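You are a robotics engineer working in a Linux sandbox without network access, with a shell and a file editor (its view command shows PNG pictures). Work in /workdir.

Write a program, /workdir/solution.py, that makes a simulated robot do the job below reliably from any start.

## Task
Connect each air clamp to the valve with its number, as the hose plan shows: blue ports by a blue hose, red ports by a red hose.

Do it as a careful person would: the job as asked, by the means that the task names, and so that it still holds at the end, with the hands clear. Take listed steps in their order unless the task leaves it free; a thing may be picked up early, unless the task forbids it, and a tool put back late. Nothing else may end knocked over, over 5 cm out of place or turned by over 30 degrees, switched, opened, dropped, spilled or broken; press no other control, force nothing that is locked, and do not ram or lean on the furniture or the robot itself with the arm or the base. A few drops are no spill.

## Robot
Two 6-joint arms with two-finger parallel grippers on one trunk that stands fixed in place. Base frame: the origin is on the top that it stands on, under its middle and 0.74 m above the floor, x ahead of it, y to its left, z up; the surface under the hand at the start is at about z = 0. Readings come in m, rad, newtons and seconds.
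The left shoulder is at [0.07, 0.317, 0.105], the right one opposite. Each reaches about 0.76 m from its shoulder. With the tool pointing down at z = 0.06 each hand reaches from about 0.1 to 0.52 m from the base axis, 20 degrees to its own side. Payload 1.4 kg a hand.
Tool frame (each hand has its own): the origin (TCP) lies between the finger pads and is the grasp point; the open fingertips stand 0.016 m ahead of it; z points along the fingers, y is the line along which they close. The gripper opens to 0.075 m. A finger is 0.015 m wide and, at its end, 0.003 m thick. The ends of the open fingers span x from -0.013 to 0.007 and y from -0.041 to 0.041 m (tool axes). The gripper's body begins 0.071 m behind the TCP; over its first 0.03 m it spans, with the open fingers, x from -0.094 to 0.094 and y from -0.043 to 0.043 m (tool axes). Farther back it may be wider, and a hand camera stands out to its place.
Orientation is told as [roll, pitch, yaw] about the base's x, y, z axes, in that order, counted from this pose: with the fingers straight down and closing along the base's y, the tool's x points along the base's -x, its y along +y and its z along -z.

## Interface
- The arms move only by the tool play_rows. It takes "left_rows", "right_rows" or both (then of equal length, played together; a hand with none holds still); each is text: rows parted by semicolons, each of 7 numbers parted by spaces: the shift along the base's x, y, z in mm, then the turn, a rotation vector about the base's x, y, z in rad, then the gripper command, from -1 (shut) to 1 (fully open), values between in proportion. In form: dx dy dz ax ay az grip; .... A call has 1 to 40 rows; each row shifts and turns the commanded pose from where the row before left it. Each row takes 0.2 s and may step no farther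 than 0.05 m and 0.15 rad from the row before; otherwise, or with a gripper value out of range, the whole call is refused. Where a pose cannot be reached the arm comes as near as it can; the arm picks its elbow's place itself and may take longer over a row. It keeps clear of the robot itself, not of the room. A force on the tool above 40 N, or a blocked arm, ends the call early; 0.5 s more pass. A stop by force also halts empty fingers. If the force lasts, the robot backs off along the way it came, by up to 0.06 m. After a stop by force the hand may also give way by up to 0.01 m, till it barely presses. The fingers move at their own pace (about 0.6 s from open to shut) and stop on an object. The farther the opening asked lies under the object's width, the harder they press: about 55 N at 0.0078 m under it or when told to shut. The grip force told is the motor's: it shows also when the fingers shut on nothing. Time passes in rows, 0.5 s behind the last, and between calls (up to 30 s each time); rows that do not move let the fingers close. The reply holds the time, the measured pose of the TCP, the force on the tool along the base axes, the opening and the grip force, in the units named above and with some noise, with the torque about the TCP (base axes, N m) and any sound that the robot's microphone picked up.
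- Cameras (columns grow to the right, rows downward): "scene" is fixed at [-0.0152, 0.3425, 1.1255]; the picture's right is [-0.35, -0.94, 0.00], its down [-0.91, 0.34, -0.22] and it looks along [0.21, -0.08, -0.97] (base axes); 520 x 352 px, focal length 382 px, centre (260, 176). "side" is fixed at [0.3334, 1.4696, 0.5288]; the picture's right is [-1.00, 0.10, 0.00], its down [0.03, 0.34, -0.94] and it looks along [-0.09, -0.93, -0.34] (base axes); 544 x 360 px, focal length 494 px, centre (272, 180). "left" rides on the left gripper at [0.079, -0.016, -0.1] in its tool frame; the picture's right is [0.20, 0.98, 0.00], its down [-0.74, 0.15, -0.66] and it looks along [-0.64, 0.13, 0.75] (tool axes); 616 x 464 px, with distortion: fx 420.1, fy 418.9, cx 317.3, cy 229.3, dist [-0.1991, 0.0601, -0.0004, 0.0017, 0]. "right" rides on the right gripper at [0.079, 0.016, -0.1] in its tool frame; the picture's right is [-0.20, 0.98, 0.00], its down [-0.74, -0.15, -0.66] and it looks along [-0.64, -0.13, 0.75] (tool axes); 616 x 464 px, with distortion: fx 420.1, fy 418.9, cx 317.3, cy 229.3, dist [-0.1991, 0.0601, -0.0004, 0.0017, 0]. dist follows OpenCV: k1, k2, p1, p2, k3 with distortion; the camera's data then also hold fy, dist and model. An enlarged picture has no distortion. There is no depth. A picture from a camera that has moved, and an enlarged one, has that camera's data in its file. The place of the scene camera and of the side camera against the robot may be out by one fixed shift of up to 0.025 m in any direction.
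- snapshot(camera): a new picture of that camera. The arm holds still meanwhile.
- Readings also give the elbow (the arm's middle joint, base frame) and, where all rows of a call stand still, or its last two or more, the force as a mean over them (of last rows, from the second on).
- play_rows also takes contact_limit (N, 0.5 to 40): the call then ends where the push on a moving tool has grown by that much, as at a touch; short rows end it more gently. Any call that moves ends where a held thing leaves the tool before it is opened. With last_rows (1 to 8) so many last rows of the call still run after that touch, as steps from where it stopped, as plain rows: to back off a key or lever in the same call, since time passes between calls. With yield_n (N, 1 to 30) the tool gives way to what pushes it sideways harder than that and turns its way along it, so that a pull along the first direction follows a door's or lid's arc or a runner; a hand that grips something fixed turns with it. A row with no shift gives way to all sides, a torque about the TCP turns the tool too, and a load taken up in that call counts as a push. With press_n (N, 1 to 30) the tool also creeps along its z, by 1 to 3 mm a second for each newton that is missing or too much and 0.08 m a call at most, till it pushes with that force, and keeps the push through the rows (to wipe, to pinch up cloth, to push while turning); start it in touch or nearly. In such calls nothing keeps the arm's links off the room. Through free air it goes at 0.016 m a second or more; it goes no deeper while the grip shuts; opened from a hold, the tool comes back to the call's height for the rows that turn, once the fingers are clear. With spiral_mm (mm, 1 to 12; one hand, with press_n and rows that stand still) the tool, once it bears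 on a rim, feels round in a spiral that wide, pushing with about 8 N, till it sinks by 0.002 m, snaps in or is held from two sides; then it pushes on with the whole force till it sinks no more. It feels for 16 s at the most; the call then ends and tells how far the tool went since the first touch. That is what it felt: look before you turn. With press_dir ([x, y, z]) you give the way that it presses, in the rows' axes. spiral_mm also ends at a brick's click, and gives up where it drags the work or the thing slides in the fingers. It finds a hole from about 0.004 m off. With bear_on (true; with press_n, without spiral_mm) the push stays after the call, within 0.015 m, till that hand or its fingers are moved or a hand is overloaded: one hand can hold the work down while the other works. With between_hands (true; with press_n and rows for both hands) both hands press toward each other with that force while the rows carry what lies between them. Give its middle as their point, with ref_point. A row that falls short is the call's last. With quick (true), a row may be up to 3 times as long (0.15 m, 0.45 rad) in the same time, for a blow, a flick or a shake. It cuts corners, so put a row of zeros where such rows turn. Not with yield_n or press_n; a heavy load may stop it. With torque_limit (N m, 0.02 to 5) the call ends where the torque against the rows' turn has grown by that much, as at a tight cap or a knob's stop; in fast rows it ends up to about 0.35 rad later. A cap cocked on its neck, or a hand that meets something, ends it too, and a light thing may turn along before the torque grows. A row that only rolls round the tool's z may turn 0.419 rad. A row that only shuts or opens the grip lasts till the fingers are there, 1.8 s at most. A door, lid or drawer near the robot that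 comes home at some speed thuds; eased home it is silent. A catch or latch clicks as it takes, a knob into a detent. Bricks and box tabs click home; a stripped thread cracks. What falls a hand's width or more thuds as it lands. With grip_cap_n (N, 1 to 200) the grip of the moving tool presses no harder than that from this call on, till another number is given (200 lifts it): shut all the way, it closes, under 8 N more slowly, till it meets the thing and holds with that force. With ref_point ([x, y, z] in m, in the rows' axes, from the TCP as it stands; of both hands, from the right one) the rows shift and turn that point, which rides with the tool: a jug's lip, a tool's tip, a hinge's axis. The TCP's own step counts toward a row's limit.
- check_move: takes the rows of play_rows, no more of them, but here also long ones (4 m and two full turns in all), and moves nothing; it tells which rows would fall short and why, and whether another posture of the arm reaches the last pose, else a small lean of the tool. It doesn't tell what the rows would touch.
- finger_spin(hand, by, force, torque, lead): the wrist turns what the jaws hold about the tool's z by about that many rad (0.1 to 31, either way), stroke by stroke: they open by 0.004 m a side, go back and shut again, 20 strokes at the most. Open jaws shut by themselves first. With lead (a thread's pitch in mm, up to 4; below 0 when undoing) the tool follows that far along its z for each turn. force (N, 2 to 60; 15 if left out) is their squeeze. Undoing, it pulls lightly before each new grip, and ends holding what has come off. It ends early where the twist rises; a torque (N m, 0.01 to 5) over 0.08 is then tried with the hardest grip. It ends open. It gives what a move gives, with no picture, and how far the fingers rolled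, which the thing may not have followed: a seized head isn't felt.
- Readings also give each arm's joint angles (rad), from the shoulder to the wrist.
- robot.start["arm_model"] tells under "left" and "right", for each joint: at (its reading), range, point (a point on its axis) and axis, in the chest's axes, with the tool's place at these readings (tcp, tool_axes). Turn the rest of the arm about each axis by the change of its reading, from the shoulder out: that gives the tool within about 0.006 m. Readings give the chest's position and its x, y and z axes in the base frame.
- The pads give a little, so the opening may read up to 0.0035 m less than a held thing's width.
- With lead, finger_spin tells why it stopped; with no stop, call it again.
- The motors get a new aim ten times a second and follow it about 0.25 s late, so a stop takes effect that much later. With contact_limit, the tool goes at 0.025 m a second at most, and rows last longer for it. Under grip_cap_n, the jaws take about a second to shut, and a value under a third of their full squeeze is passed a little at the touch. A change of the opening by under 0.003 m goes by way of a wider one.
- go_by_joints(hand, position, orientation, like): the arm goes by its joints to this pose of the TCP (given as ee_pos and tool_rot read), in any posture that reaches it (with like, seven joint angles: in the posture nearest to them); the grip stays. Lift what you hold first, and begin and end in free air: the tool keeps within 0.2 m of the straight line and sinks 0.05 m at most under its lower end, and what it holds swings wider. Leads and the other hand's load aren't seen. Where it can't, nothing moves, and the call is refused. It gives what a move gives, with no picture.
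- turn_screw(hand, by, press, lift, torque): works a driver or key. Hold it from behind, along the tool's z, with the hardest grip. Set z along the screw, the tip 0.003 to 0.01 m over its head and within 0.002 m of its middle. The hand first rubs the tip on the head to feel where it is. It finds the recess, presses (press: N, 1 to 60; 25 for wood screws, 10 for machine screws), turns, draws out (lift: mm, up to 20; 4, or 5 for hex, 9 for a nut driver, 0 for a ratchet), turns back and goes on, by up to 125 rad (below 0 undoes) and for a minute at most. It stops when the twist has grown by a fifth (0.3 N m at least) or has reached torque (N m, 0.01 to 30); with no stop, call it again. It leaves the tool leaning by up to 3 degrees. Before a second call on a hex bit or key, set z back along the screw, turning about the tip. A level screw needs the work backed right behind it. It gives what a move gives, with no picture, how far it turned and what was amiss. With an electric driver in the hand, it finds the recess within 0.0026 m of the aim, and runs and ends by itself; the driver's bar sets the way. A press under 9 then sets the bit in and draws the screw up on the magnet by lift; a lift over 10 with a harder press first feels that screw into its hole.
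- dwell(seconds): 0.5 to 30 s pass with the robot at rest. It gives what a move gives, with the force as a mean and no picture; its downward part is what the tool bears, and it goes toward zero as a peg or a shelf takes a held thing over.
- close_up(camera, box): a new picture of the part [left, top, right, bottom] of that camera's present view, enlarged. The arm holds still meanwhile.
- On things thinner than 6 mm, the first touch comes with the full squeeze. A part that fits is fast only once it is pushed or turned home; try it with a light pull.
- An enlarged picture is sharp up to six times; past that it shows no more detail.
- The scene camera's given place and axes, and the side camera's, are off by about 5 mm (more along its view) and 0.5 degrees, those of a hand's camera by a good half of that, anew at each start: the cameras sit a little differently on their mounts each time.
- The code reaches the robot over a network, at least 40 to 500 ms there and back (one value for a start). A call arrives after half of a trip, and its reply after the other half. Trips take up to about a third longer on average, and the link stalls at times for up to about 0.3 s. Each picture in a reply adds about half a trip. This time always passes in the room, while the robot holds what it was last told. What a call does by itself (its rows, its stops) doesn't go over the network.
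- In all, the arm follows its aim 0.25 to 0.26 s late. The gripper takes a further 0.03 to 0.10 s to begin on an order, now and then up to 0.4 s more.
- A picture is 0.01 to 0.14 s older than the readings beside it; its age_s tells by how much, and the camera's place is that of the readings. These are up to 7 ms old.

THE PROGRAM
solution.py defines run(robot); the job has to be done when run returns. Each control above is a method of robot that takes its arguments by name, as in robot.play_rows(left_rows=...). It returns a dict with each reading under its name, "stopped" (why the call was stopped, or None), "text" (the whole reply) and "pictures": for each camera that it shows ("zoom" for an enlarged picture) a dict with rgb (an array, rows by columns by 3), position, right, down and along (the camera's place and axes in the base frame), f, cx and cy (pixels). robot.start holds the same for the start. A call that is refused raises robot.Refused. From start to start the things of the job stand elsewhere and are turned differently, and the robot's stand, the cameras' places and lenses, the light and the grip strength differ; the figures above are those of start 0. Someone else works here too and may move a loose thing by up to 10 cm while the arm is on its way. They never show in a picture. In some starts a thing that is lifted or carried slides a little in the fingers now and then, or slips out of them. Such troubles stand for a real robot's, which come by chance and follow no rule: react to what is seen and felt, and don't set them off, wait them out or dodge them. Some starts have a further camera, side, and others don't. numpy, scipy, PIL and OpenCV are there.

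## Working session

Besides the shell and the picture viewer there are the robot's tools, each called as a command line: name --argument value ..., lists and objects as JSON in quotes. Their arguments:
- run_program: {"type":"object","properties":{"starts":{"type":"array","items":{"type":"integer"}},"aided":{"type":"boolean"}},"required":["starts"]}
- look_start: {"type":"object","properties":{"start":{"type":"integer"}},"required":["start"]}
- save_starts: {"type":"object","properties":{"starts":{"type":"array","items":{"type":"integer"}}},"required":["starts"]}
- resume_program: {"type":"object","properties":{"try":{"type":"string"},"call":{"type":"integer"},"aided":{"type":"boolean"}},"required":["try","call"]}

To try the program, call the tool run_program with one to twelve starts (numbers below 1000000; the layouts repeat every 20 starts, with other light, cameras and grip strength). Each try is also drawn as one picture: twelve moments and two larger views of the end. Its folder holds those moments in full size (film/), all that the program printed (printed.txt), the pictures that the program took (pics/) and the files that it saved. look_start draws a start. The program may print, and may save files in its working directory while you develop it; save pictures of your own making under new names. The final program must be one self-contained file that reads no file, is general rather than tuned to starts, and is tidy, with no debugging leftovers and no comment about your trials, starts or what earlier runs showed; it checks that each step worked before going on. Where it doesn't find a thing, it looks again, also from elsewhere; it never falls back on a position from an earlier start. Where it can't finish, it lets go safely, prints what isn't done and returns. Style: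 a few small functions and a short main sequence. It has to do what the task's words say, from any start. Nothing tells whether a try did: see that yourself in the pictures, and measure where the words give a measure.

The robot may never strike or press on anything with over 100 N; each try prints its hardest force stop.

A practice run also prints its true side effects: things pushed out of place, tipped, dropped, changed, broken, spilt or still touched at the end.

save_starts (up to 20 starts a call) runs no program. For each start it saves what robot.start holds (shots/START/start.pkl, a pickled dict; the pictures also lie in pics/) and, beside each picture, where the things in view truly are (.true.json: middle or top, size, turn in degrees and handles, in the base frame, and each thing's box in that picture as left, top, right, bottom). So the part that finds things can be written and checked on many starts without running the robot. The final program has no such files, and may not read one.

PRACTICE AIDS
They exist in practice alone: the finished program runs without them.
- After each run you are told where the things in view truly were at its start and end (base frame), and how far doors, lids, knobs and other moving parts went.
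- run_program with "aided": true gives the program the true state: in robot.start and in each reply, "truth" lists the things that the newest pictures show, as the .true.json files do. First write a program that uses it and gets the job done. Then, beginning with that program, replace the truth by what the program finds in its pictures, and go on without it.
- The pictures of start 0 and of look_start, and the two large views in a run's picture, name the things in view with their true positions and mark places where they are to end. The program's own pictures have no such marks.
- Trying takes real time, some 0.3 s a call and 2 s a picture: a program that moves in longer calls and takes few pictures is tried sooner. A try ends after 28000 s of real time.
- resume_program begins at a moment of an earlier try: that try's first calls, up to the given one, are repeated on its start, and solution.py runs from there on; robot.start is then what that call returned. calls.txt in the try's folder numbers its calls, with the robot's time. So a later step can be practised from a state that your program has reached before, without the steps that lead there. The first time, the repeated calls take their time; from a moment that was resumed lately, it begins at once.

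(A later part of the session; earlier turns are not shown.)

```bash
cd /workdir && cat src/a_core.py src/z_main.py
```

```text
"""Connects the four air clamps to their valves, with the left arm and its hand camera.

A lying plug is taken with the fingers leaning toward its tip. Leaning the other way, they hold it
upright and push it into its port till it clicks. Places are in the fixture's frame: the origin is on the
table under its middle, x points to the valves. Lengths are in metres, angles in radians.
"""
from collections import namedtuple
from functools import lru_cache

import cv2
import numpy as np
from scipy import ndimage
from scipy.optimize import least_squares
from scipy.spatial.transform import Rotation
import dev  #D

X, Y, UP = np.eye(3)
DEG = np.pi / 180

# The fixture: its ports and its solids (x range, |y| range, top).
TOP = 0.044
PORTS = {}
for n, (clamp_x, clamp_side) in enumerate([(0.01, 1), (-0.09, 1), (-0.09, -1), (0.01, -1)], 1):
    for tone, valve_x, clamp_y in (("blue", 0.111, 0.127), ("red", 0.144, 0.16)):
        PORTS["valve", n, tone] = np.array([valve_x, (2.5 - n) * 0.064, TOP])
        PORTS["clamp", n, tone] = np.array([clamp_x, clamp_side * clamp_y, TOP])
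SOLIDS = [(-0.15, 0.17, 0, 0.19, 0.012), (-0.135, 0.055, 0, 0.065, 0.032), (0.074, 0.158, 0, 0.12, TOP),
          (-0.019, 0.034, 0.073, 0.179, TOP), (-0.119, -0.065, 0.073, 0.179, TOP),
          (0.012, 0.028, 0.04, 0.097, 0.062), (-0.088, -0.072, 0.04, 0.097, 0.062)]

# A plug: half the length and the radius of its sleeve, the length and radius of its nut, its tip from the
# sleeve's middle, how deep that goes into a port, and the height of its axis when it lies.
SLEEVE, SLEEVE_R, NUT, NUT_R, TIP, DEPTH, REST = 0.01, 0.0066, 0.007, 0.0078, 0.03, 0.0125, 0.0075

# The hand, in tool axes: the middle of the pads, the open fingertips, and points on its hull.
PAD, CORNERS = np.array([0, 0, 0.01]), np.array([(x, y, 0.0157) for x in (-0.008, 0.007) for y in (-0.012, 0.012)])
STIFFNESS = np.array([200, 180, 180, 14, 15, 15])
FINGERTIPS = np.array([[0.007, -0.0392, 0.0157], [0.007, 0.0392, 0.0157]])
HULL = np.array([np.linspace((x0, y * w0 + off, z0), (x1, y * w1 + off, z1), 5) for y in (-1, 0, 1) for x0, w0, z0, x1, w1, z1, off in [
    (-0.018, 0.007, 0, -0.094, 0.036, -0.05, 0), (0.007, 0.006, -0.005, 0.012, 0.029, -0.055, 0),
    (0.02, 0.043, -0.071, 0.035, 0.035, -0.19, 0), (-0.09, 0.043, -0.08, -0.04, 0.035, -0.19, 0),
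    (0.04, 0.004, -0.12, 0.094, 0.011, -0.097, -0.016), (0.094, 0.011, -0.097, 0.11, 0.011, -0.11, -0.016)]]).reshape(-1, 3)
SPREAD = np.sign(HULL * Y) * (HULL[:, 2:] > -0.06)

# The robot's mast, in the base frame: the x of its foot, and how that changes with height.
MAST = 0.035, -0.33

# The ports in the order of work, and places on one side of the fixture at which to look for hoses.
ORDER = [(kind, n, colour) for n in (1, 2, 4, 3) for colour in ("red", "blue") for kind in ("clamp", "valve")]
LOOKOUTS = np.array([(0.02, 0.26), (0.15, 0.26), (-0.16, 0.22), (-0.05, 0.12), (0.12, 0.1), (0.2, 0.38), (0, 0.42), (-0.2, 0.36)])

# A hose is traced in strides; it is between these numbers of them long.
STRIDE, STRIDES = 0.008, (44, 56)

# The best heading of the hand at each port (degrees), and the level at which it comes there.
HEADING = {"clamp": {1: 235, 2: 250, 3: 90, 4: 125}, "valve": {1: 225, 2: 190, 3: 170, 4: 135}}
LEVEL = {"clamp": 0.15, "valve": 0.2}
LEAN = 33 * DEG
PAINT, BRASS = False, True
Plug = namedtuple("Plug", "colour centre axis")


class Failed(Exception):
    """A step did not work."""


def unit(v):
    return v / np.linalg.norm(v, axis=-1, keepdims=True)


def dot(a, b):
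    return (a * b).sum(-1)


def wrap(angle):
    return (angle + np.pi) % (2 * np.pi) - np.pi


def azimuth(v):
    return np.arctan2(v[..., 1], v[..., 0])


def turn(axis, angle=1.0):
    return Rotation.from_rotvec(np.asarray(angle)[..., None] * axis).as_matrix()


def attitude(heading, lean=0.0, tilt=0.0):
    """Tool axes with the camera's side toward heading, the fingers leaning that way and tilted across it."""
    heading, lean, tilt = np.broadcast_arrays(heading, lean, tilt)
    return turn(UP, heading - np.pi) @ turn(X, tilt) @ turn(Y, lean) @ np.diag([-1.0, 1, -1])


def height(points, margin=0.0):
    """How high the fixture and the hose plan behind it stand at these places."""
    x, y = points[..., 0], np.abs(points[..., 1])
    top = np.clip(1.3 * (x + margin - 0.18), 0, 0.23) * (y < 0.215 + margin)
    for x0, x1, y0, y1, z in SOLIDS:
        top = np.maximum(top, z * ((x > x0 - margin) & (x < x1 + margin) & (y > y0 - margin) & (y < y1 + margin)))
    return top


@lru_cache(maxsize=2)
def relief(filled, margin):
    """A map of those heights and of the plugs that stand in the filled ports, in millimetre cells."""
    places = np.mgrid[-0.25:0.4:0.001, -0.25:0.25:0.001].transpose(1, 2, 0)
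    plugs = [0.09 * (np.linalg.norm(places - PORTS[key][:2], axis=-1) < 0.006 + margin) for key in filled]
    return np.max([height(places, margin), *plugs], 0).T.astype(np.float32)


def clearance(p, R, filled, margin, opening):
    """The least height of the hand's hull over the fixture and its plugs."""
    hull = p[:, None] + (HULL + np.asarray(opening)[..., None, None] / 2 * SPREAD) @ R.transpose(0, 2, 1)
    return (hull[..., 2] - sample(relief(frozenset(filled), margin), np.round(1000 * hull[..., :2] + 250))).min(-1)


def sample(image, pixels, outside=0):
    return cv2.remap(image, pixels.astype(np.float32), None, cv2.INTER_LINEAR, borderValue=outside)


def reading(reply):
    return np.array(reply["left_ee_pos"]), Rotation.from_euler("xyz", reply["left_tool_rot"]).as_matrix() * [-1, 1, -1]


class Chain:
    """Closed-form kinematics of the left arm, in the base frame."""

    def __init__(self, start):
        model, chest = start["arm_model"]["left"], np.array(start["chest position"])
        self.at, self.range, point, axis = (np.delete(model[k], 2, 0) for k in ("at", "range", "point", "axis"))
        self.point, self.axis = P, A = point + chest, unit(axis)
        self.tcp, self.R = model["tcp"] + chest, Rotation.from_matrix(np.transpose(model["tool_axes"])).as_matrix()
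        wrist = P[4] + A[4] * dot(P[5] - P[4], A[4])
        self.wrist = (wrist - self.tcp) @ self.R
        self.link = dot(P[3] - wrist, A[4]), dot(P[3] - wrist, np.cross(A[4], A[3]))
        self.lengths = np.linalg.norm(P[2] - P[1]), np.linalg.norm(P[3] - P[2])
        self.zero = np.zeros(6)
        self.zero = self.at - self.joints(self.tcp, self.R)

    def joints(self, p, R):
        """Joint angles for tool poses."""
        wrist, x, z = p + R @ self.wrist, R[..., 0], R[..., 2]
        out = unit((wrist - self.point[0]) * [1, 1, 0])
        side = np.cross(UP, out)
        yaw_axis = unit(np.cross(z, side))
        forearm_end = wrist + self.link[0] * yaw_axis + self.link[1] * np.cross(yaw_axis, side)
        r = dot(forearm_end - self.point[0], out) - np.linalg.norm((self.point[1] - self.point[0])[:2])
        h, (a, b) = forearm_end[..., 2] - self.point[1, 2], self.lengths
        elbow = np.arccos(np.clip((r * r + h * h - a * a - b * b) / (2 * a * b), -1, 1))
        upper = np.arctan2(r, h) - np.arctan2(b * np.sin(elbow), a + b * np.cos(elbow))
        return self.zero + np.stack([azimuth(out) * self.axis[0, 2], upper, elbow,
                                     np.arctan2(-yaw_axis[..., 2], dot(yaw_axis, out)) - upper - elbow,
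                                     np.arcsin(dot(z, side).clip(-1, 1)),
                                     np.arctan2(dot(np.cross(z, yaw_axis), x), -dot(yaw_axis, x))], -1)

    def pose(self, q):
        p, R = self.tcp, self.R
        for i in range(5, -1, -1):
            T = turn(self.axis[i], q[..., i] - self.at[i])
            p, R = self.point[i] + (T @ (p - self.point[i])[..., None])[..., 0], T @ R
        return p, R


class View:
    """A picture of the hand camera, with the camera's place and axes."""

    def __init__(self, picture, eye, axes):
        self.picture, self.rgb, self.eye, self.axes = picture, picture["rgb"], eye, axes
        self.focal = np.array([picture["f"], picture.get("fy", picture["f"])])
        self.centre = np.array([picture["cx"], picture["cy"]])

    def project(self, points):
        local = (points - self.eye) @ self.axes
        xy = (local[..., :2] / np.maximum(local[..., 2:], 1e-3)).clip(-2, 2)
        k1, k2, p1, p2 = self.picture.get("dist", np.zeros(4))[:4]
        r2, shear = dot(xy, xy)[..., None], np.array([p2, p1])
        return (xy * (1 + k1 * r2 + k2 * r2 * r2 + 2 * dot(xy, shear)[..., None]) + r2 * shear) * self.focal + self.centre

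    def patch(self, middle, half, step, across=X, down=Y):
        """The picture laid on a square in space: its colours and the places that they belong to."""
        s = np.arange(-half, half + step / 2, step)
        places = middle + s[None, :, None] * across + s[:, None, None] * down
        return sample(self.rgb, self.project(places)), places

    def along_ray(self, point, z):
        """The place at height z that is seen in line with point."""
        return self.eye + (point - self.eye) * (z - self.eye[2]) / (point[2] - self.eye[2])


class Arm:
    """The left arm. Its errors are six joint offsets, its camera's turn and shift, and the fixture's place and turn."""

    def __init__(self, robot):
        self.robot, self.chain, self.errors, self.gain = robot, Chain(robot.start), np.zeros(16), np.ones(3, np.float32)
        self.rings, self.tips, self.opening, self.held, self.filled, self.loose = [], None, 0.075, None, set(), []
        self.heard, self.aim, self.dice = set(), None, np.random.default_rng(0)
        self.unhidden = np.ones(robot.start["pictures"]["left"]["rgb"].shape[:2], np.float32)
        p, R = reading(robot.start)
        self.camera = camera = robot.start["pictures"]["left"]
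        self.mount = (camera["position"] - p) @ R, R.T @ np.stack([camera[k] for k in ("right", "down", "along")], 1)
        self.note(robot.start)

    def note(self, reply):
        self.q, self.width = self.chain.joints(*reading(reply)), reply["left_gripper_width"]
        self.heard |= {sound for sound in ("snap", "pop") for line in reply["text"].split("\n") if "heard" in line and sound in line}
        return reply

    def pose(self, q=None, errors=None):
        """The tool's true place and axes."""
        q, errors = self.q if q is None else q, self.errors if errors is None else errors
        (p, R), T = self.chain.pose(q + errors[:6]), turn(UP, errors[15])
        return (p - errors[12:15]) @ T, T.T @ R

    def joints(self, p, R):
        """Joint angles for true tool poses, and how far they keep from the joints' ends, full stretch, the arm's foot and the mast."""
        T, (low, high) = turn(UP, self.errors[15]), self.chain.range.T
        p, R = p @ T.T + self.errors[12:15], T @ R
        q = self.chain.joints(p, R) - self.errors[:6]
        aloof = [2 * (np.linalg.norm((part - post)[..., :2], axis=-1) - 0.105) for part in (p + R @ self.mount[0], p + R @ self.chain.wrist)
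                 for post in (self.chain.point[0], (MAST[0] + MAST[1] * part[..., 2:]) * X)]
        return q, np.min([(q - low).min(-1), (high - q).min(-1), 0.5 * (q[..., 2] - 0.45), *aloof], 0)

    @property
    def shoulder(self):
        return (self.chain.point[0] - self.errors[12:15]) @ turn(UP, self.errors[15])

    def posture(self, p, R, level=0.0):
        """Joint angles for the pose, raised to the level, with the fingers leaning outward as little as the arm needs."""
        rise, lean = (v.ravel() for v in np.meshgrid(np.linspace(max(level - p[2], 0), 0, 6), np.arange(50) * DEG))
        side = np.cross(UP, unit((p - self.shoulder) * [1, 1, 0]))
        q, margin = self.joints(p + rise[:, None] * UP, turn(side, -lean) @ R)
        return q[np.argmin(lean - 20 * rise + 20 * np.maximum(0.04 - margin, 0))]

    def lens(self, errors=None):
        """The camera's true place and axes on the tool."""
        errors = self.errors if errors is None else errors
        return self.mount[0] + errors[9:12], turn(errors[6:9]) @ self.mount[1]

    def view(self, picture, q=None, errors=None):
        (p, R), (eye, axes) = self.pose(q, errors), self.lens(errors)
        return View(picture, p + R @ eye, R @ axes)

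    def look(self, points=None):
        """A new picture, enlarged round the points if there are any."""
        if points is None:
            reply = self.robot.snapshot(camera="left")
        else:
            size, pixels = np.array(self.camera["rgb"].shape[1::-1]), self.view(self.camera).project(points)
            half = size / 2 * np.clip((np.ptp(pixels, axis=0) / size).max(), 1 / 6, 1)
            middle = np.clip((pixels.max(0) + pixels.min(0)) / 2, half, size - half)
            reply = self.robot.close_up(camera="left", box=[int(v) for v in (*(middle - half), *(middle + half))])
        picture = reply["pictures"]["left" if points is None else "zoom"]
        dev.seen(self, reply)  #D
        return self.view(dict(picture, rgb=cv2.GaussianBlur(picture["rgb"] * self.gain, (0, 0), 0.8 if points is not None else 0.4)))

    def play(self, rows, **options):
        grip = self.opening / 0.0375 - 1
        text = ";".join(" ".join(f"{v:.4f}" for v in (*row, grip)) for row in rows)
        reply = self.note(self.robot.play_rows(left_rows=text, **options))
        dev.played(self, rows, options, reply)  #D
        if reply["stopped"] or "out of reach" in reply["text"]:
            self.aim = None
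        if self.held and self.width < NUT_R:
            self.held = None
            raise Failed("the plug slipped out of the fingers")
        return reply

    def grip(self, opening, **options):
        self.opening, self.held = opening, None if opening else self.held
        return self.play(np.zeros((1, 6)), **options)

    def follow(self, stops, step=0.04, pushing=False, **options):
        """Goes by the joints through these postures. The last one stays the aim if the tool is pushing toward it."""
        path, self.aim = [self.q if self.aim is None else self.aim], stops[-1] if pushing else None
        for q in stops:
            p, R = self.chain.pose(np.linspace(path[-1], q, 21))
            effort = max(np.linalg.norm(np.diff(p, axis=0), axis=1).max() / step,
                         Rotation.from_matrix(R[1:] @ R[:-1].transpose(0, 2, 1)).magnitude().max() / 0.14)
            path += list(np.linspace(path[-1], q, int(20 * effort) + 2)[1:])
        p, R = self.chain.pose(np.array(path))
        rows = np.c_[np.diff(p, axis=0) * 1000, Rotation.from_matrix(R[1:] @ R[:-1].transpose(0, 2, 1)).as_rotvec()]
        for first in range(0, len(rows), 40):
            reply = self.play(rows[first:first + 40], **options)
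            if reply["stopped"]:
                break
        dev.followed(self, path, reply, pushing or None)  #D
        return reply

    def move(self, p, R, **options):
        return self.follow([self.posture(p, R)], **options)

    def shift(self, by, **options):
        p, R = self.pose()
        return self.move(p + by, R, **options)

    def touch_down(self, p, R):
        """Lowers the tool to a little under the pose, till it bears on something near it."""
        for limit in (6, 9, 12):
            if not self.move(p - 0.008 * UP, R, contact_limit=limit)["stopped"] or self.pose()[0][2] < p[2] + 0.004:
                break

    def push(self, p, R, force, step=0.003):
        """Aims past the pose by as much as the soft joints give way under this force."""
        place, axes = self.pose(self.q + 1e-4 * np.eye(7, 6, -1))
        pads = place + axes @ PAD
        return self.follow([self.joints(p, R)[0] + (pads[1:] - pads[0]) @ force / 1e-4 / STIFFNESS], step, pushing=True)

    def settle(self, p, R, **options):
        """Goes to the pose, again and again while the soft joints leave the tool short of it."""
        for _ in range(4):
            if self.move(p, R, step=0.01, **options)["stopped"]:
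                raise Failed("the hand met something")
            if np.linalg.norm(self.pose()[0] - p) < 0.0012:
                break

    def travel(self, p, R, level=0.19):
        """Goes up to the level, across, and down to the pose. If a hose catches it, it goes back and tries from a little aside."""
        start, axes = self.pose()
        for _ in range(3):
            stops = [self.posture(*self.pose(), level), self.posture(p, R, level), self.posture(p, R)]
            stopped = self.follow(stops, 0.04 if self.opening else 0.02)["stopped"]
            if not stopped and np.abs(self.q - stops[-1]).max() < 0.15:
                return
            if stopped and np.linalg.norm((self.pose()[0] - start)[:2]) < 0.08:
                self.move(start + 0.015 * UP, axes, step=0.02)
                self.shift(0.04 * unit(self.dice.normal(size=3) * [1, 1, 0]) + 0.01 * UP, step=0.02)
            elif stopped:
                break
        raise Failed("the arm was stopped on its way")

    def strain(self, p, R, room=0.005, opening=0.014):
        """A cost for poses: small where arm and hand have room to spare, endless where they have none."""
        margin, (tight, wide) = self.joints(p, R)[1], (clearance(p, R, self.filled, beside, opening) > room for beside in (0.007, 0.013))
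        return np.where((margin > 0.05) & tight, 0.02 / np.maximum(margin, 0.05) + 0.6 * ~wide, np.inf)

    def choose(self, p, R, cost, room=0.005, opening=0.014):
        """The cheapest of these poses that the arm can take with room round the hand, or None."""
        cost = cost + self.strain(p, R, room, opening)
        return (p[cost.argmin()], R[cost.argmin()]) if cost.min() < np.inf else None

    def look_at(self, points, distance, earlier=(), heading=None, lean=None):
        """Takes a picture of as many of the points as it can, from above and away from the earlier views, or with a wanted attitude."""
        headings, leans, tilts, rays, nearer = np.mgrid[0:360:15, -30:41:10, -30:31:15, -11:-20:-8, 0:4].reshape(5, -1)
        headings, leans, tilts, rays = DEG * np.array([headings, leans, tilts, rays])
        R, (eye, axes) = attitude(headings, leans, tilts), self.lens()
        ways = (R @ axes @ np.c_[0 * rays, np.sin(rays), np.cos(rays)][..., None])[..., 0]
        eyes = (points.min(0) + points.max(0)) / 2 - (distance - 0.05 * nearer)[:, None] * ways
        p, shown = eyes - R @ eye, sample(self.unhidden, View(self.camera, eyes[:, None], R @ axes).project(points))
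        cost = 2 * ways[:, 2] - 4 * shown.mean(1) - 0.5 * rays + 0.2 * nearer ** 2 + 100 * np.maximum(0.17 - p[:, 2], 0) * (heading is None)
        cost += 0.25 * np.abs(self.joints(p, R)[0] - self.q).max(1) + sum(1.5 * np.exp(-dot(eyes - view.eye, eyes - view.eye) / 0.1 ** 2) for view in earlier)
        if heading is not None:
            cost += 5 * (np.abs(wrap(headings - heading)) + np.abs(leans - lean) + np.abs(tilts) + nearer) + 100 * np.maximum(0.12 - p[:, 2], 0)
        pose = self.choose(p, R, cost, 0.04)
        if pose:
            self.travel(*pose)
        return self.look()


def let_go(arm, key):
    """Frees the hand. A plug that it holds is first laid on the table."""
    try:
        if arm.held:
            lay(arm, key, 0.04)
    except Failed:
        pass
    arm.grip(0.03, grip_cap_n=200)
    arm.shift(0.04 * UP, step=0.02)


def fetch(arm, key):
    """Picks up a plug of the right hose for this port. One that lies awkwardly is first towed into the open."""
    tows, fumbled = 0, False
    for _ in range(6):
        arm.grip(0.075)
        arm.loose, hose = [], None
        if other_end(key) in arm.filled:
            course, sure, plug = follow_hose(arm, seated(other_end(key)), side_of(key))
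            hose = course[::-1], sure[::-1]
        else:
            plug = free_plug(arm, key)
        arm.loose = [other for other in arm.loose if not plug or apart(other, plug) > 0.015]
        try:
            if plug and not fumbled and grasp_pose(arm, plug, fussy=tows % 3 < 2 and height(plug.centre, 0.025) > 0):
                fumbled = True
                return pick(arm, plug)
            tows, fumbled = tows + 1, False
            tow(arm, key, *hose or follow_hose(arm, plug, side_of(key))[:2])
        except Failed as reason:
            dev.log("FAILED", key, reason)  #D
            dev.side(arm, True)  #D
            let_go(arm, key)
    raise Failed("its plug could not be picked up")


def connect(arm, key):
    """Fetches a plug and pushes it into this port, setting it right between the fingers where that is needed."""
    if not arm.held:
        fetch(arm, key)
    for stray in (0, 0.02, 0.04):
        if insert(arm, key):
            return
        reseat(arm, key, stray)
    if not insert(arm, key):
        raise Failed("its plug does not sit well between the fingers")


def inspect(arm):
    """Looks over all the ports from above for any that has lost its plug. Tells whether all are filled."""
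    arm.grip(0.075)
    views = []
    for group in ("clamp", (1, 2)), ("valve", (1, 2, 3, 4)), ("clamp", (3, 4)):
        for _ in range(2):
            views.append(arm.look_at(np.array([port for (kind, n, _), port in PORTS.items() if kind == group[0] and n in group[1]]), 0.3, views))
            dev.save("top", views[-1].rgb)  #D
            arm.filled -= {key for key in arm.filled if any(score > 0.72 for _, score in find_rings(views[-1], PORTS[key], 0.008, key[2]))}
    arm.heard -= {"pop"}
    dev.log("inspected", len(arm.filled))  #D
    return len(arm.filled) == len(PORTS)


def fill_ports(arm):
    """Fills the ports one after another, those of a half-connected hose first, and tries again where it fails."""
    failed = set()
    for _ in range(45):
        key = min(ORDER, key=lambda key: (key in arm.filled, other_end(key) not in arm.filled))
        key = dev.subset(arm, ORDER, key, other_end)  #D
        if key is None: return  #D
        try:
            if key not in arm.filled and "pop" not in arm.heard:
                dev.checkpoint(arm, None, key)  #D
                if not (key in failed and recheck(arm, key)):
                    connect(arm, key)
                arm.filled.add(key)
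            elif inspect(arm):
                return
        except (Failed, arm.robot.Refused) as reason:
            print(f"{key[0]} {key[1]}, {key[2]} port: {reason}")
            dev.log("FAILED", key, reason)  #D
            dev.side(arm, True)  #D
            failed.add(key)
            let_go(arm, key)


def run(robot):
    if robot.start["time"] > 1: return fill_ports(dev.resume(robot, Arm))  #D
    dev.S["cams"] = robot.start["pictures"]  #D
    arm = Arm(robot)
    try:
        calibrate(arm)
        fill_ports(arm)
    except (Failed, robot.Refused) as reason:
        print("Gave up:", reason)
    arm.grip(0.075)
    arm.shift(0.05 * UP)
    missing = [f"{kind} {n} {colour}" for kind, n, colour in ORDER if (kind, n, colour) not in arm.filled]
    print("Not connected: " + ", ".join(missing) if missing else "All eight hoses are connected.")
    dev.side(arm, True)  #D
```

```bash
cd /workdir && sed -n 1,420p src/d_steps.py
```

```text
def ball(centre, radius):
    return centre + radius * np.r_[np.eye(3), -np.eye(3)]


def side_of(key):
    return np.sign(2.5 - key[1])


def other_end(key):
    return ("valve" if key[0] == "clamp" else "clamp", *key[1:])


def seated(key):
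    return Plug(key[2], PORTS[key] + (TIP - DEPTH) * UP, -UP)


def swivel(held):
    """The angle of a held plug against the fingers: positive with its tip on the camera's side."""
    return np.arctan2(held.axis[0], held.axis[2])


def tip_of(plug):
    return plug.centre + TIP * plug.axis


def loose_plugs(arm, view, middle, half, colour, least=0.63):
    """The plugs of this colour in the picture that stand in no port."""
    places = [seated(key).centre for key in arm.filled if key[2] == colour]
    return [plug for plug in spot_plugs(view, middle, half, colour, least)
            if all(np.linalg.norm(view.along_ray(plug.centre, place[2]) - place) > 0.012 for place in places)]


def area(middle, half_length, heights=(0,)):
    return np.array([middle * [1, 1, 0] + (x * half_length, y, z) for x in (-1, -0.5, 0, 0.5, 1) for y in (-0.05, 0, 0.05) for z in heights])


def survey(arm, points, views, distance):
    """Adds a picture of the points to the views, and the loose plugs in it to those that the arm knows of."""
    views.append(arm.look_at(points + arm.dice.normal(0, 0.008, 3), distance, views))
    found = [plug for colour in ("blue", "red") for plug in loose_plugs(arm, views[-1], points.mean(0) * [1, 1, 0], 0.25, colour)]
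    arm.loose += [plug for plug in found if all(apart(plug, other) > 0.006 for other in arm.loose)]
    dev.log("survey", " ".join("%s(%.0f,%.0f,%.0f)%.0f" % (p.colour[0], *(p.centre * 1000), np.degrees(azimuth(p.axis))) for p in found))  #D


def free_plug(arm, key):
    """A plug of a hose of the port's colour on the port's side: of the hose nearest to the middle, the one nearer to the valves."""
    side, views = side_of(key), []
    first = 0 if key[1] in (1, 4) else {"red": 0.15, "blue": -0.16}[key[2]]
    for x, y in sorted(LOOKOUTS, key=lambda place: np.hypot(place[0] - first, 2 * (place[1] - 0.26))):
        survey(arm, area(np.array([x, side * y, 0]), 0.1), views, 0.35)
        plugs = [plug for plug in arm.loose if plug.colour == key[2] and side * plug.centre[1] > -0.1 * (height(plug.centre) > 0)]
        if plugs:
            nearest = min(plugs, key=lambda plug: abs(plug.centre[0]))
            return max(plugs, key=lambda plug: plug.centre[0] - (apart(plug, nearest) > 0.06) + 2 * bool(grasp_pose(arm, plug, fussy=True)))
    raise Failed("no plug was found for it")


def follow_hose(arm, plug, side):
    """Looks at a plug's hose from one place after another till it is traced to its other plug. Gives what trace gives."""
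    views, points = [], area(plug.centre + side * 0.05 * Y, 0.14, (0.01, 0.1))
    survey(arm, points, views, 0.36)
    for _ in range(5):
        survey(arm, points, views, 0.36 if len(views) < 4 else 0.3)
        course, sure, end = trace(arm, views, plug)
        if end and len(views) > 2:
            break
        if sure.mean() > 0.5:
            points = np.r_[course[::4], course[-1:]]
    return course, sure, end


def seat(R):
    """How a plug that lies on the ground comes to sit between fingers that touch the ground beside it."""
    down = -R[..., 2, :]
    axis = unit(np.cross(Y, down))
    return Plug(None, UP * (((down @ CORNERS.T).max(-1) - REST) / down[..., 2])[..., None] + (0.0015 - 0.004 * down[..., :1].clip(max=0)) * axis, axis)


def gap_for(skew):
    """How wide the fingers open for a plug that lies askew by this angle."""
    return 2 * SLEEVE_R / np.cos(skew) + 0.015 * np.tan(np.abs(skew)) + 0.008


def grasp_pose(arm, plug, loath=0.1, fussy=False):
    """A pose that takes the plug by its sleeve, as well in line with it and leaning as far toward its tip as the hand can."""
    skew, tilt = (20, 10) if fussy else (65, 30)
    skews, leans, tilts = DEG * np.mgrid[-skew:skew + 1:5, -47.5:33:5, -tilt:tilt + 1:10].reshape(3, -1)
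    R, error = attitude(azimuth(plug.axis) + skews, leans, tilts), np.clip(plug.centre[2] - height(plug.centre) - REST, -0.005, 0.005) * UP
    p = plug.centre - error - np.einsum("nij,nj->ni", R, seat(R).centre) + 0.02 * np.sin(skews)[:, None] ** 2 * R[:, :, 0] * [1, 1, 0]
    cost = np.abs(skews) + 4 * skews ** 2 + 2 * np.abs(tilts) - 1.0 * leans + loath * Rotation.from_matrix(R @ arm.pose()[1].T).magnitude()
    pose = arm.choose(p, R, cost, opening=gap_for(skews))
    return pose and (pose[0] + error, pose[1])


def measure_lying(arm, plug):
    """Looks closely at a plug that lies in view."""
    view = arm.look(ball(plug.centre, 0.05))
    near = [other for other in loose_plugs(arm, view, plug.centre, 0.045, plug.colour, 0.45) if apart(other, plug) < 0.025]
    dev.dump("lying", (view.picture, view.eye, view.axes, plug, dev.S["truth"], arm.errors))  #D
    guess = min(near, key=lambda other: apart(other, plug), default=plug)
    guesses = [guess._replace(axis=unit(guess.axis * [1, 1, 0] + slope * UP)) for slope in (0, -0.6, 0.4)]
    plug, support = fit_plug(view, guesses, plug_outline, lambda c, a: np.c_[(c - guess.centre) / [0.01, 0.01, 0.003], a[:, 2] / 0.15])
    dev.log("lying", plug.centre * 1000, plug.axis, support, len(near), dev.truth(arm, plug))  #D
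    if support < 0.35 and not near:
        raise Failed("the plug is not where it was")
    return plug if support > 0.35 else guess


def measure_held(arm, points=np.zeros((0, 3))):
    """Measures how the plug sits between the fingers. The picture also shows the points."""
    (p, R), (eye, axes), held = arm.pose(), arm.lens(), arm.held
    view, across = arm.look(np.r_[ball(p + R @ (held.centre + 0.005 * X), 0.03), points]), np.cross(Y, held.axis)
    dev.dump("held", (view.picture, *arm.lens(), held, dev.S["truth"], arm.errors, arm.pose()))  #D
    for slides, changes in (([0], (0, -20, 20)), ((-0.007, 0.007), (0, -25, 25))):
        guesses = [Plug(held.colour, held.centre + slide * held.axis, turn(Y, change * DEG) @ held.axis) for slide in slides for change in changes]
        seen, support = fit_plug(View(view.picture, eye, axes), guesses, held_outline, lambda c, a: np.c_[
            (c - held.centre * [1, 0, 1]) / [0.005, 0.001, 0.005], (c - held.centre) @ across / 0.0005, a[:, 1] / 0.02])
        dev.log("held", seen.centre * 1000, "phi %.0f was %.0f" % (np.degrees(swivel(seen)), np.degrees(swivel(held))), "support", support, dev.truth(arm, seen, True))  #D
        if support > 0.3:
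            arm.held = seen._replace(axis=held.axis if abs(swivel(seen) - swivel(held)) < 3 * DEG else seen.axis)
            return view
    raise Failed("the plug is not seen between the fingers")


def take(arm, held, R):
    """Shuts the fingers on the plug that lies between them like held, lifts it and sees how it sits."""
    arm.grip(0, grip_cap_n=200)
    if not 0.011 < arm.width < 0.0165:
        raise Failed("the fingers did not close on the plug")
    arm.held = held
    arm.shift(0.04 * unit(UP - R[2, 1] * R[:, 1]), step=0.02)
    measure_held(arm)


def hover(arm, plug):
    """Brings the open fingers over a lying plug and looks at it. Gives the plug and the pose that takes it."""
    pose, arm.opening = grasp_pose(arm, plug), 0.036
    for looks in range(3):
        if not pose:
            break
        p, R = pose
        above = p + (0.035 + 0.5 * (height(p, 0.035) - height(p))) * unit(UP - R[2, 1] * R[:, 1])
        arm.travel(above, R, level=0.1 if looks else 0.19)
        plug = measure_lying(arm, plug)
        pose = grasp_pose(arm, plug, 1.5)
        if pose and np.linalg.norm(pose[0] - p) < 0.025 and Rotation.from_matrix(pose[1] @ R.T).magnitude() < 16 * DEG:
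            return plug, *pose
    raise Failed("the plug is out of reach")


def pick(arm, plug):
    """Takes a lying plug by its sleeve and lifts it. One that lies against an edge or another plug is first drawn away from it."""
    plug, p, R = hover(arm, plug)
    skew, across = np.arcsin(abs(plug.axis @ R[:, 1])), unit(R[:, 1] * [1, 1, 0])
    arm.grip(min(gap_for(skew), 0.075))
    arm.settle(p + 0.017 * unit(UP - R[2, 1] * R[:, 1]), R, contact_limit=15)
    arm.touch_down(p, R)
    dev.log("touch", (arm.pose()[0] - p) * 1000, arm.pose()[0][2] * 1000, "skew %.0f lean %.0f tilt %.0f" % (np.degrees(skew), *np.degrees(np.arcsin(R[2, :2]))))  #D
    edges = [max([height(finger, 0.006)] + [0.013 for other in arm.loose if np.linalg.norm(other.centre - finger) < 0.013])
             for finger in (plug.centre + way * arm.opening / 2 * across for way in (1, -1))]
    if edges[0] != edges[1] and (arm.opening + 0.003) * abs(R[2, 1]) < 0.011:
        away = np.sign(edges[1] - edges[0]) * across
        arm.shift(0.012 * away - 0.002 * UP, step=0.004)
        p = p + 0.014 * away
        arm.touch_down(p, R)
        dev.log("raked", (arm.pose()[0] - p) * 1000)  #D
    if abs(R[2, 1]) > 0.1:
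        arm.push(arm.pose()[0], R, -4 * UP, step=0.01)
    if arm.pose()[0][2] > p[2] + 0.007:
        raise Failed("a finger could not get down beside the plug")
    take(arm, seat(R)._replace(colour=plug.colour), R)


def well_held(arm):
    """Whether the plug is nearly enough in line with the fingers to be pushed into a port."""
    if swivel(arm.held) < 35 * DEG or not -0.004 < (arm.held.centre - PAD) @ arm.held.axis < 0.011:
        raise Failed("the plug does not sit well between the fingers")
    return swivel(arm.held) < 76 * DEG


def swivelled(held, axis):
    """The held plug after it has turned between the pads to this axis."""
    return held._replace(centre=held.centre + (PAD - held.centre) @ held.axis * (held.axis - axis), axis=axis)


def table_spots(arm, key):
    """Places and headings for a plug on the port's side of the table, with a cost for what is in the way there."""
    x, y, headings = np.mgrid[-0.2:0.15:0.02, 0.23:0.36:0.02, 0:2 * np.pi:10 * DEG].reshape(3, -1)
    spots, ways = np.c_[x, side_of(key) * y, np.full(len(x), REST)], turn(UP, headings) @ X
    cost = 100 * (height(spots + 0.02 * ways, 0.015) + height(spots - 0.02 * ways, 0.015))
    for other in arm.loose:
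        cost += sum(weight * np.maximum(0.045 - np.linalg.norm(spots - back * ways - other.centre, axis=1), 0) for back, weight in ((0, 150), (0.05, 40)))
    if other_end(key) in arm.filled:
        cost += 50 * np.maximum(np.linalg.norm(spots - PORTS[other_end(key)], axis=1) - 0.26, 0)
    return spots, headings, cost


def tow(arm, key, course, sure):
    """Takes a hose a little behind its loose plug, where its course begins, and lays that end out on the open table."""
    steps, backs, leans, tilts = np.mgrid[4:len(course) - 18, 0:2, -30:31:15, -15:16:15].reshape(4, -1)
    points, ways = course[steps], unit(course[steps - 2] - course[steps + 2])
    R = attitude(azimuth(ways) + np.pi * backs, leans * DEG, tilts * DEG)
    p = np.maximum(points, (height(points, 0.01) + REST)[:, None] * UP - [1, 1, 0]) - R @ PAD
    cost = 0.1 * np.abs(steps - 7) + np.abs(ways[:, 2]) + DEG * (np.abs(leans) + 2 * np.abs(tilts)) + 10 * ~sure[steps] + arm.dice.normal(0, 0.1, len(p))
    cost += 30 * np.maximum(height(points, 0.016) - points[:, 2], 0) + 10 * (height(points, 0.01) > points[:, 2] + 0.012) + arm.strain(p, R, opening=0.028)
    if cost.min() > 10:
        raise Failed("its hose is out of reach")
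    step, p, R, way, lean = (values[cost.argmin()] for values in (steps, p, R, ways, leans))
    dev.log("tow", step, course[0] * 1000, "at", p * 1000, "way %.0f slope %.2f" % (np.degrees(azimuth(way)), way[2]), "h%.0f b%.0f" % (np.degrees(azimuth(R[:, 0])), lean), cost.min())  #D
    arm.opening = 0.028
    arm.travel(p + 0.04 * UP, R)
    arm.settle(p + 0.025 * UP, R, contact_limit=15)
    dev.save("tow", arm.look().rgb)  #D
    arm.touch_down(p, R)
    arm.grip(0, grip_cap_n=6)
    dev.log("hose width", arm.width * 1000, (arm.pose()[0] - p) * 1000)  #D
    if arm.width < 0.001:
        raise Failed("the fingers did not close on the hose")
    spots, headings, cost = table_spots(arm, key)
    turns = wrap(headings - azimuth(way))
    targets, axes = spots - STRIDE * step * turn(UP, headings) @ X + 0.008 * UP, turn(UP, turns) @ R
    goal = np.array([-0.06, side_of(key) * 0.27, 0]) + arm.dice.normal(0, 0.015, 3)
    cost += 12 * np.linalg.norm(spots - goal, axis=1) + np.abs(wrap(headings + side_of(key) * 120 * DEG)) + 10 * (np.abs(turns) > 110 * DEG)
    cost += 100 * np.maximum(np.linalg.norm(targets - course[-1], axis=1) - STRIDE * (len(course) - step - 10), 0)
    pose = arm.choose(targets - axes @ PAD, axes, cost)
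    if pose:
        dev.log("tow to", pose[0] * 1000, "h%.0f" % np.degrees(azimuth(pose[1][:, 0])))  #D
        arm.travel(*pose, level=0.06 + min(STRIDE * step, 0.08))
        dev.save("towed", arm.look().rgb)  #D
        dev.log("hose width", arm.width * 1000)  #D
    let_go(arm, key)


def lay(arm, key, stray=0.0):
    """Lays the held plug flat on a free spot of the table where the hand can lean over it. Gives the hand's attitude."""
    held, (here, axes), (spots, headings, cost) = arm.held, arm.pose(), table_spots(arm, key)
    flat, leaning = attitude(headings, np.clip(90 * DEG - swivel(held), -40 * DEG, LEAN)), attitude(headings, LEAN)
    cost += 12 * np.linalg.norm(spots - here - arm.dice.normal(0, stray, 3), axis=1) + np.abs(wrap(headings - azimuth(axes @ held.axis)))
    cost += 40 * np.maximum(-0.08 - spots[:, 0], 0) * (key[1] in (1, 4))
    pose = arm.choose(spots - flat @ held.centre + 0.003 * UP, flat, cost + arm.strain(spots - leaning @ seat(leaning[0]).centre, leaning))
    if not pose:
        raise Failed("there is no room to set the plug down")
    p, R = pose
    arm.travel(p + 0.017 * UP, R, level=0.07 if abs(here[1]) > 0.2 else 0.18)
    for aside in (0.02, 0.02, 0):
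        arm.touch_down(p - 0.003 * UP, R)
        dev.log("set down", p * 1000, "h%.0f" % np.degrees(azimuth(R[:, 0])), (arm.pose()[0] - p) * 1000)  #D
        if arm.pose()[0][2] < p[2] + 0.006 or not aside:
            return R
        arm.move(p + 0.02 * UP, R, step=0.01)
        p = p + aside * unit(np.sign(R[0, 1]) * R[:, 1] + 0.3 * side_of(key) * Y)
        arm.move(p + 0.017 * UP, R, step=0.01)


def reseat(arm, key, stray):
    """Brings the plug more in line with the fingers: they loosen and lean over while it lies on the table, and take it anew."""
    flat = lay(arm, key, stray)
    attitudes = attitude(azimuth(flat[:, 0]), np.linspace(np.arcsin(flat[2, 0]), LEAN, 6))
    spot, R = arm.pose()[0] + flat @ seat(flat).centre, attitudes[-1]
    held = seat(R)._replace(colour=key[2])
    arm.grip(0, grip_cap_n=8)
    arm.follow([arm.posture(spot - A @ seat(A).centre, A) for A in attitudes])
    arm.touch_down(spot - R @ held.centre - 0.002 * UP, R)
    arm.grip(0.019)
    plug = measure_lying(arm, Plug(key[2], arm.pose()[0] + R @ (held.centre + 0.003 * held.axis), R @ held.axis))
    p = plug.centre - R @ held.centre
    dev.log("reseat", (p - arm.pose()[0]) @ attitude(azimuth(R[:, 0])) * [1000, 1000, -1000])  #D
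    arm.move(p + 0.003 * UP, R, step=0.004)
    arm.touch_down(p - 0.002 * UP, R)
    take(arm, held, R)


def downward(R, slope):
    """A step down that also goes to the camera's side by slope."""
    return slope * unit(R[..., 0] * [1, 1, 0]) - UP


def tilt_of(held, R):
    return swivel(held) + np.arcsin(R[2, 0])


def port_attitude(arm, key, held, shunned):
    """The hand's attitude at a port: leaning so that the held plug stands as upright as there is room for."""
    headings, leans = DEG * np.mgrid[0:360:5, 20:61:2.5].reshape(2, -1)
    R, tilts = attitude(headings, -leans), swivel(held) - leans
    p = PORTS[key] - DEPTH * UP - np.einsum("nij,nj->ni", R, tip_of(swivelled(held, -R[..., 2, :])))
    cost = 4 * np.abs(tilts - 4 * DEG) + 0.7 * np.abs(wrap(headings - HEADING[key[0]][key[1]] * DEG))
    cost += sum(2 * np.exp(-(wrap(headings - heading) / 0.4) ** 2) for heading in shunned)
    pose = arm.choose(p, R, np.where(arm.joints(p - 0.05 * R[:, :, 2], R)[1] > 0.03, cost, np.inf), 0.008)
    if not pose:
        raise Failed("the port is out of reach")
    return pose[1]


def standing(arm, key):
    """The plug that stands in this port, how high it is over its seat, and the share of its outline that the picture bears out."""
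    view = arm.look(ball(PORTS[key] + 0.015 * UP, 0.03))
    port = fit_ring(view, key)[0]
    home = port + (TIP - DEPTH) * UP
    guesses = [Plug(key[2], home + rise * UP, -UP) for rise in (0, 0.006)]
    plug, support = fit_plug(view, guesses, held_outline if arm.held else plug_outline, lambda c, a: np.c_[(c - home) / [0.001, 0.001, 0.01], a[:, :2] / 0.07])
    dev.log("gap" if arm.held else "standing", key, (plug.centre - home) * 1000, support)  #D
    return plug, plug.centre[2] - home[2], support


def straighten(arm, R):
    """Swivels the plug, whose tip is caught in the port, upright between the loosened fingers."""
    held = swivelled(arm.held, -R[..., 2, :])
    p = arm.pose()[0] + R @ (tip_of(arm.held) - tip_of(held))
    arm.grip(0, grip_cap_n=15)
    arm.push(p, R, 8 * downward(R, 0.9))
    dev.log("pivot", (arm.pose()[0] - p) @ attitude(azimuth(R[:, 0])) * [1000, 1000, -1000])  #D
    arm.grip(0, grip_cap_n=200)
    arm.push(arm.pose()[0], R, 8 * downward(R, 0.2))
    arm.held = held
    measure_held(arm)


def enter(arm, port, R):
    """Sets the plug's tip onto the port, presses lightly and stands the plug upright. Tells whether it went in."""
    p, slope = port - R @ tip_of(arm.held), np.tan(tilt_of(arm.held, R))
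    arm.settle(p - 0.006 * downward(R, 0.12), R)
    arm.heard -= {"snap"}
    arm.off = lambda: (arm.pose()[0] + R @ tip_of(arm.held) - port) @ attitude(azimuth(R[:, 0])) * [1000, 1000, -1000]  #D
    dev.log("before", arm.off(), "tilt %.0f" % np.degrees(np.arccos(-(R @ arm.held.axis)[2])), "soft", 15)  #D
    arm.push(p + 0.002 * downward(R, 0.12), R, 0 * UP)
    dev.log("near", arm.off())  #D
    arm.push(arm.pose()[0], R, 5 * downward(R, 0.12))
    dev.log("caught", arm.off())  #D
    arm.push(arm.pose()[0], R, 8 * downward(R, slope), step=0.005)
    dev.log("press 9", arm.off())  #D
    for _ in range(2):
        if tilt_of(arm.held, R) > 10 * DEG:
            straighten(arm, R)
            dev.log("straight", arm.off())  #D
    return (arm.pose()[0] + R @ tip_of(arm.held))[2] < port[2] - 0.0055 and tilt_of(arm.held, R) < 15 * DEG


def press_home(arm, key, R):
    """Pushes the entered plug home, harder and rocking it if it binds. Tells whether it clicked or is seen to be home."""
    tip = tip_of(arm.held)
    place = (arm.pose()[0] + R @ tip) * [1, 1, 0] + (TOP - DEPTH) * UP
    for force, rock, sway in ((16, 0, 0), (21, 0, 0), (24, -2, 0), (24, 2, 3), (24, 1, -3)):
        A = R @ turn(Y, rock * DEG) @ turn(np.cross(Y, arm.held.axis), sway * DEG)
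        stopped = arm.push(place - A @ tip, A, force * downward(R, 0.2), step=0.005)["stopped"]
        dev.log("press", force, rock, sway, arm.off(), arm.heard)  #D
        if stopped or "snap" in arm.heard or (arm.pose()[0] + A @ tip)[2] > TOP - 0.01:
            break
    if not stopped:
        arm.push(place - A @ tip, A, -2 * UP, step=0.02)
    if "snap" in arm.heard:
        return True
    _, gap, support = standing(arm, key)
    return gap < 0.0015 and support > 0.4


def back_off(arm, R):
    arm.grip(0.026, grip_cap_n=200)
    arm.shift(-0.05 * R[:, 2], step=0.02)


def confirm(arm, key, R):
    """Looks from just behind it whether a plug is home, and tells. One that stands high is taken again and pressed."""
    for _ in range(3):
        plug, gap, support = standing(arm, key)
        if gap < 0.0013 and support > 0.4 or "snap" in arm.heard and support < 0.5:
            return True
        if support < 0.3:
            break
        held = Plug(key[2], PAD - 0.005 * R[2] + 0.002 * np.cross(Y, R[2]), -R[2])
        arm.settle(plug.centre - R @ held.centre, R, contact_limit=15)
        arm.grip(0)
        arm.held = held
        measure_held(arm)
        if not press_home(arm, key, R):
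            break
        back_off(arm, R)
    return False


def recheck(arm, key):
    """Sees to a plug that a failed try may have left in the port. Tells whether one is home there."""
    usual = Plug(key[2], PAD, turn(Y, 50 * DEG) @ UP)
    R = port_attitude(arm, key, usual, [HEADING[key[0]][key[1]] * DEG + arm.dice.normal(0, 0.3)])
    arm.opening = 0.026
    arm.travel(seated(key).centre - R @ (PAD + 0.055 * UP), R, level=LEVEL[key[0]])
    arm.heard -= {"snap"}
    return confirm(arm, key, R)


def plug_in(arm, key, port, R):
    """Pushes the held plug into the port seen at this place and lets go. Tells how far it got."""
    try:
        if not enter(arm, port, R):
            return "missed"
        if not press_home(arm, key, R):
            return "stuck"
    except Failed:
        if arm.held:
            raise
    back_off(arm, R)
    return "home" if confirm(arm, key, R) else "stuck"


def insert(arm, key):
    """Brings the held plug to its port and plugs it in. Tells whether its hold was good enough for that."""
    shunned, R, sweep = [], None, 0.04
    for ahead, aside in ((1, 0), (0, 0), (1, 1.5), (1, -1.5), (-1.5, 0), (3, 0), (-3, 0)):
        if not well_held(arm):
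            return False
        before, R = R, port_attitude(arm, key, arm.held, shunned)
        p = PORTS[key] + 0.014 * UP - R @ tip_of(arm.held)
        if before is None or abs(wrap(azimuth(R[:, 0]) - azimuth(before[:, 0]))) > 0.3:
            arm.travel(p - sweep * R[:, 2] + (0.04 - sweep) * UP, R, level=LEVEL[key[0]])
        arm.settle(p, R)
        port, sight = fit_ring(measure_held(arm, ball(PORTS[key], 0.02)), key)
        dev.log("ring", key, "h%.0f b%.0f" % (np.degrees(azimuth(R[:, 0])), np.degrees(np.arcsin(R[2, 0]))), (port - PORTS[key]) * 1000, sight)  #D
        if sight < 0.4 and len(shunned) < 2:
```

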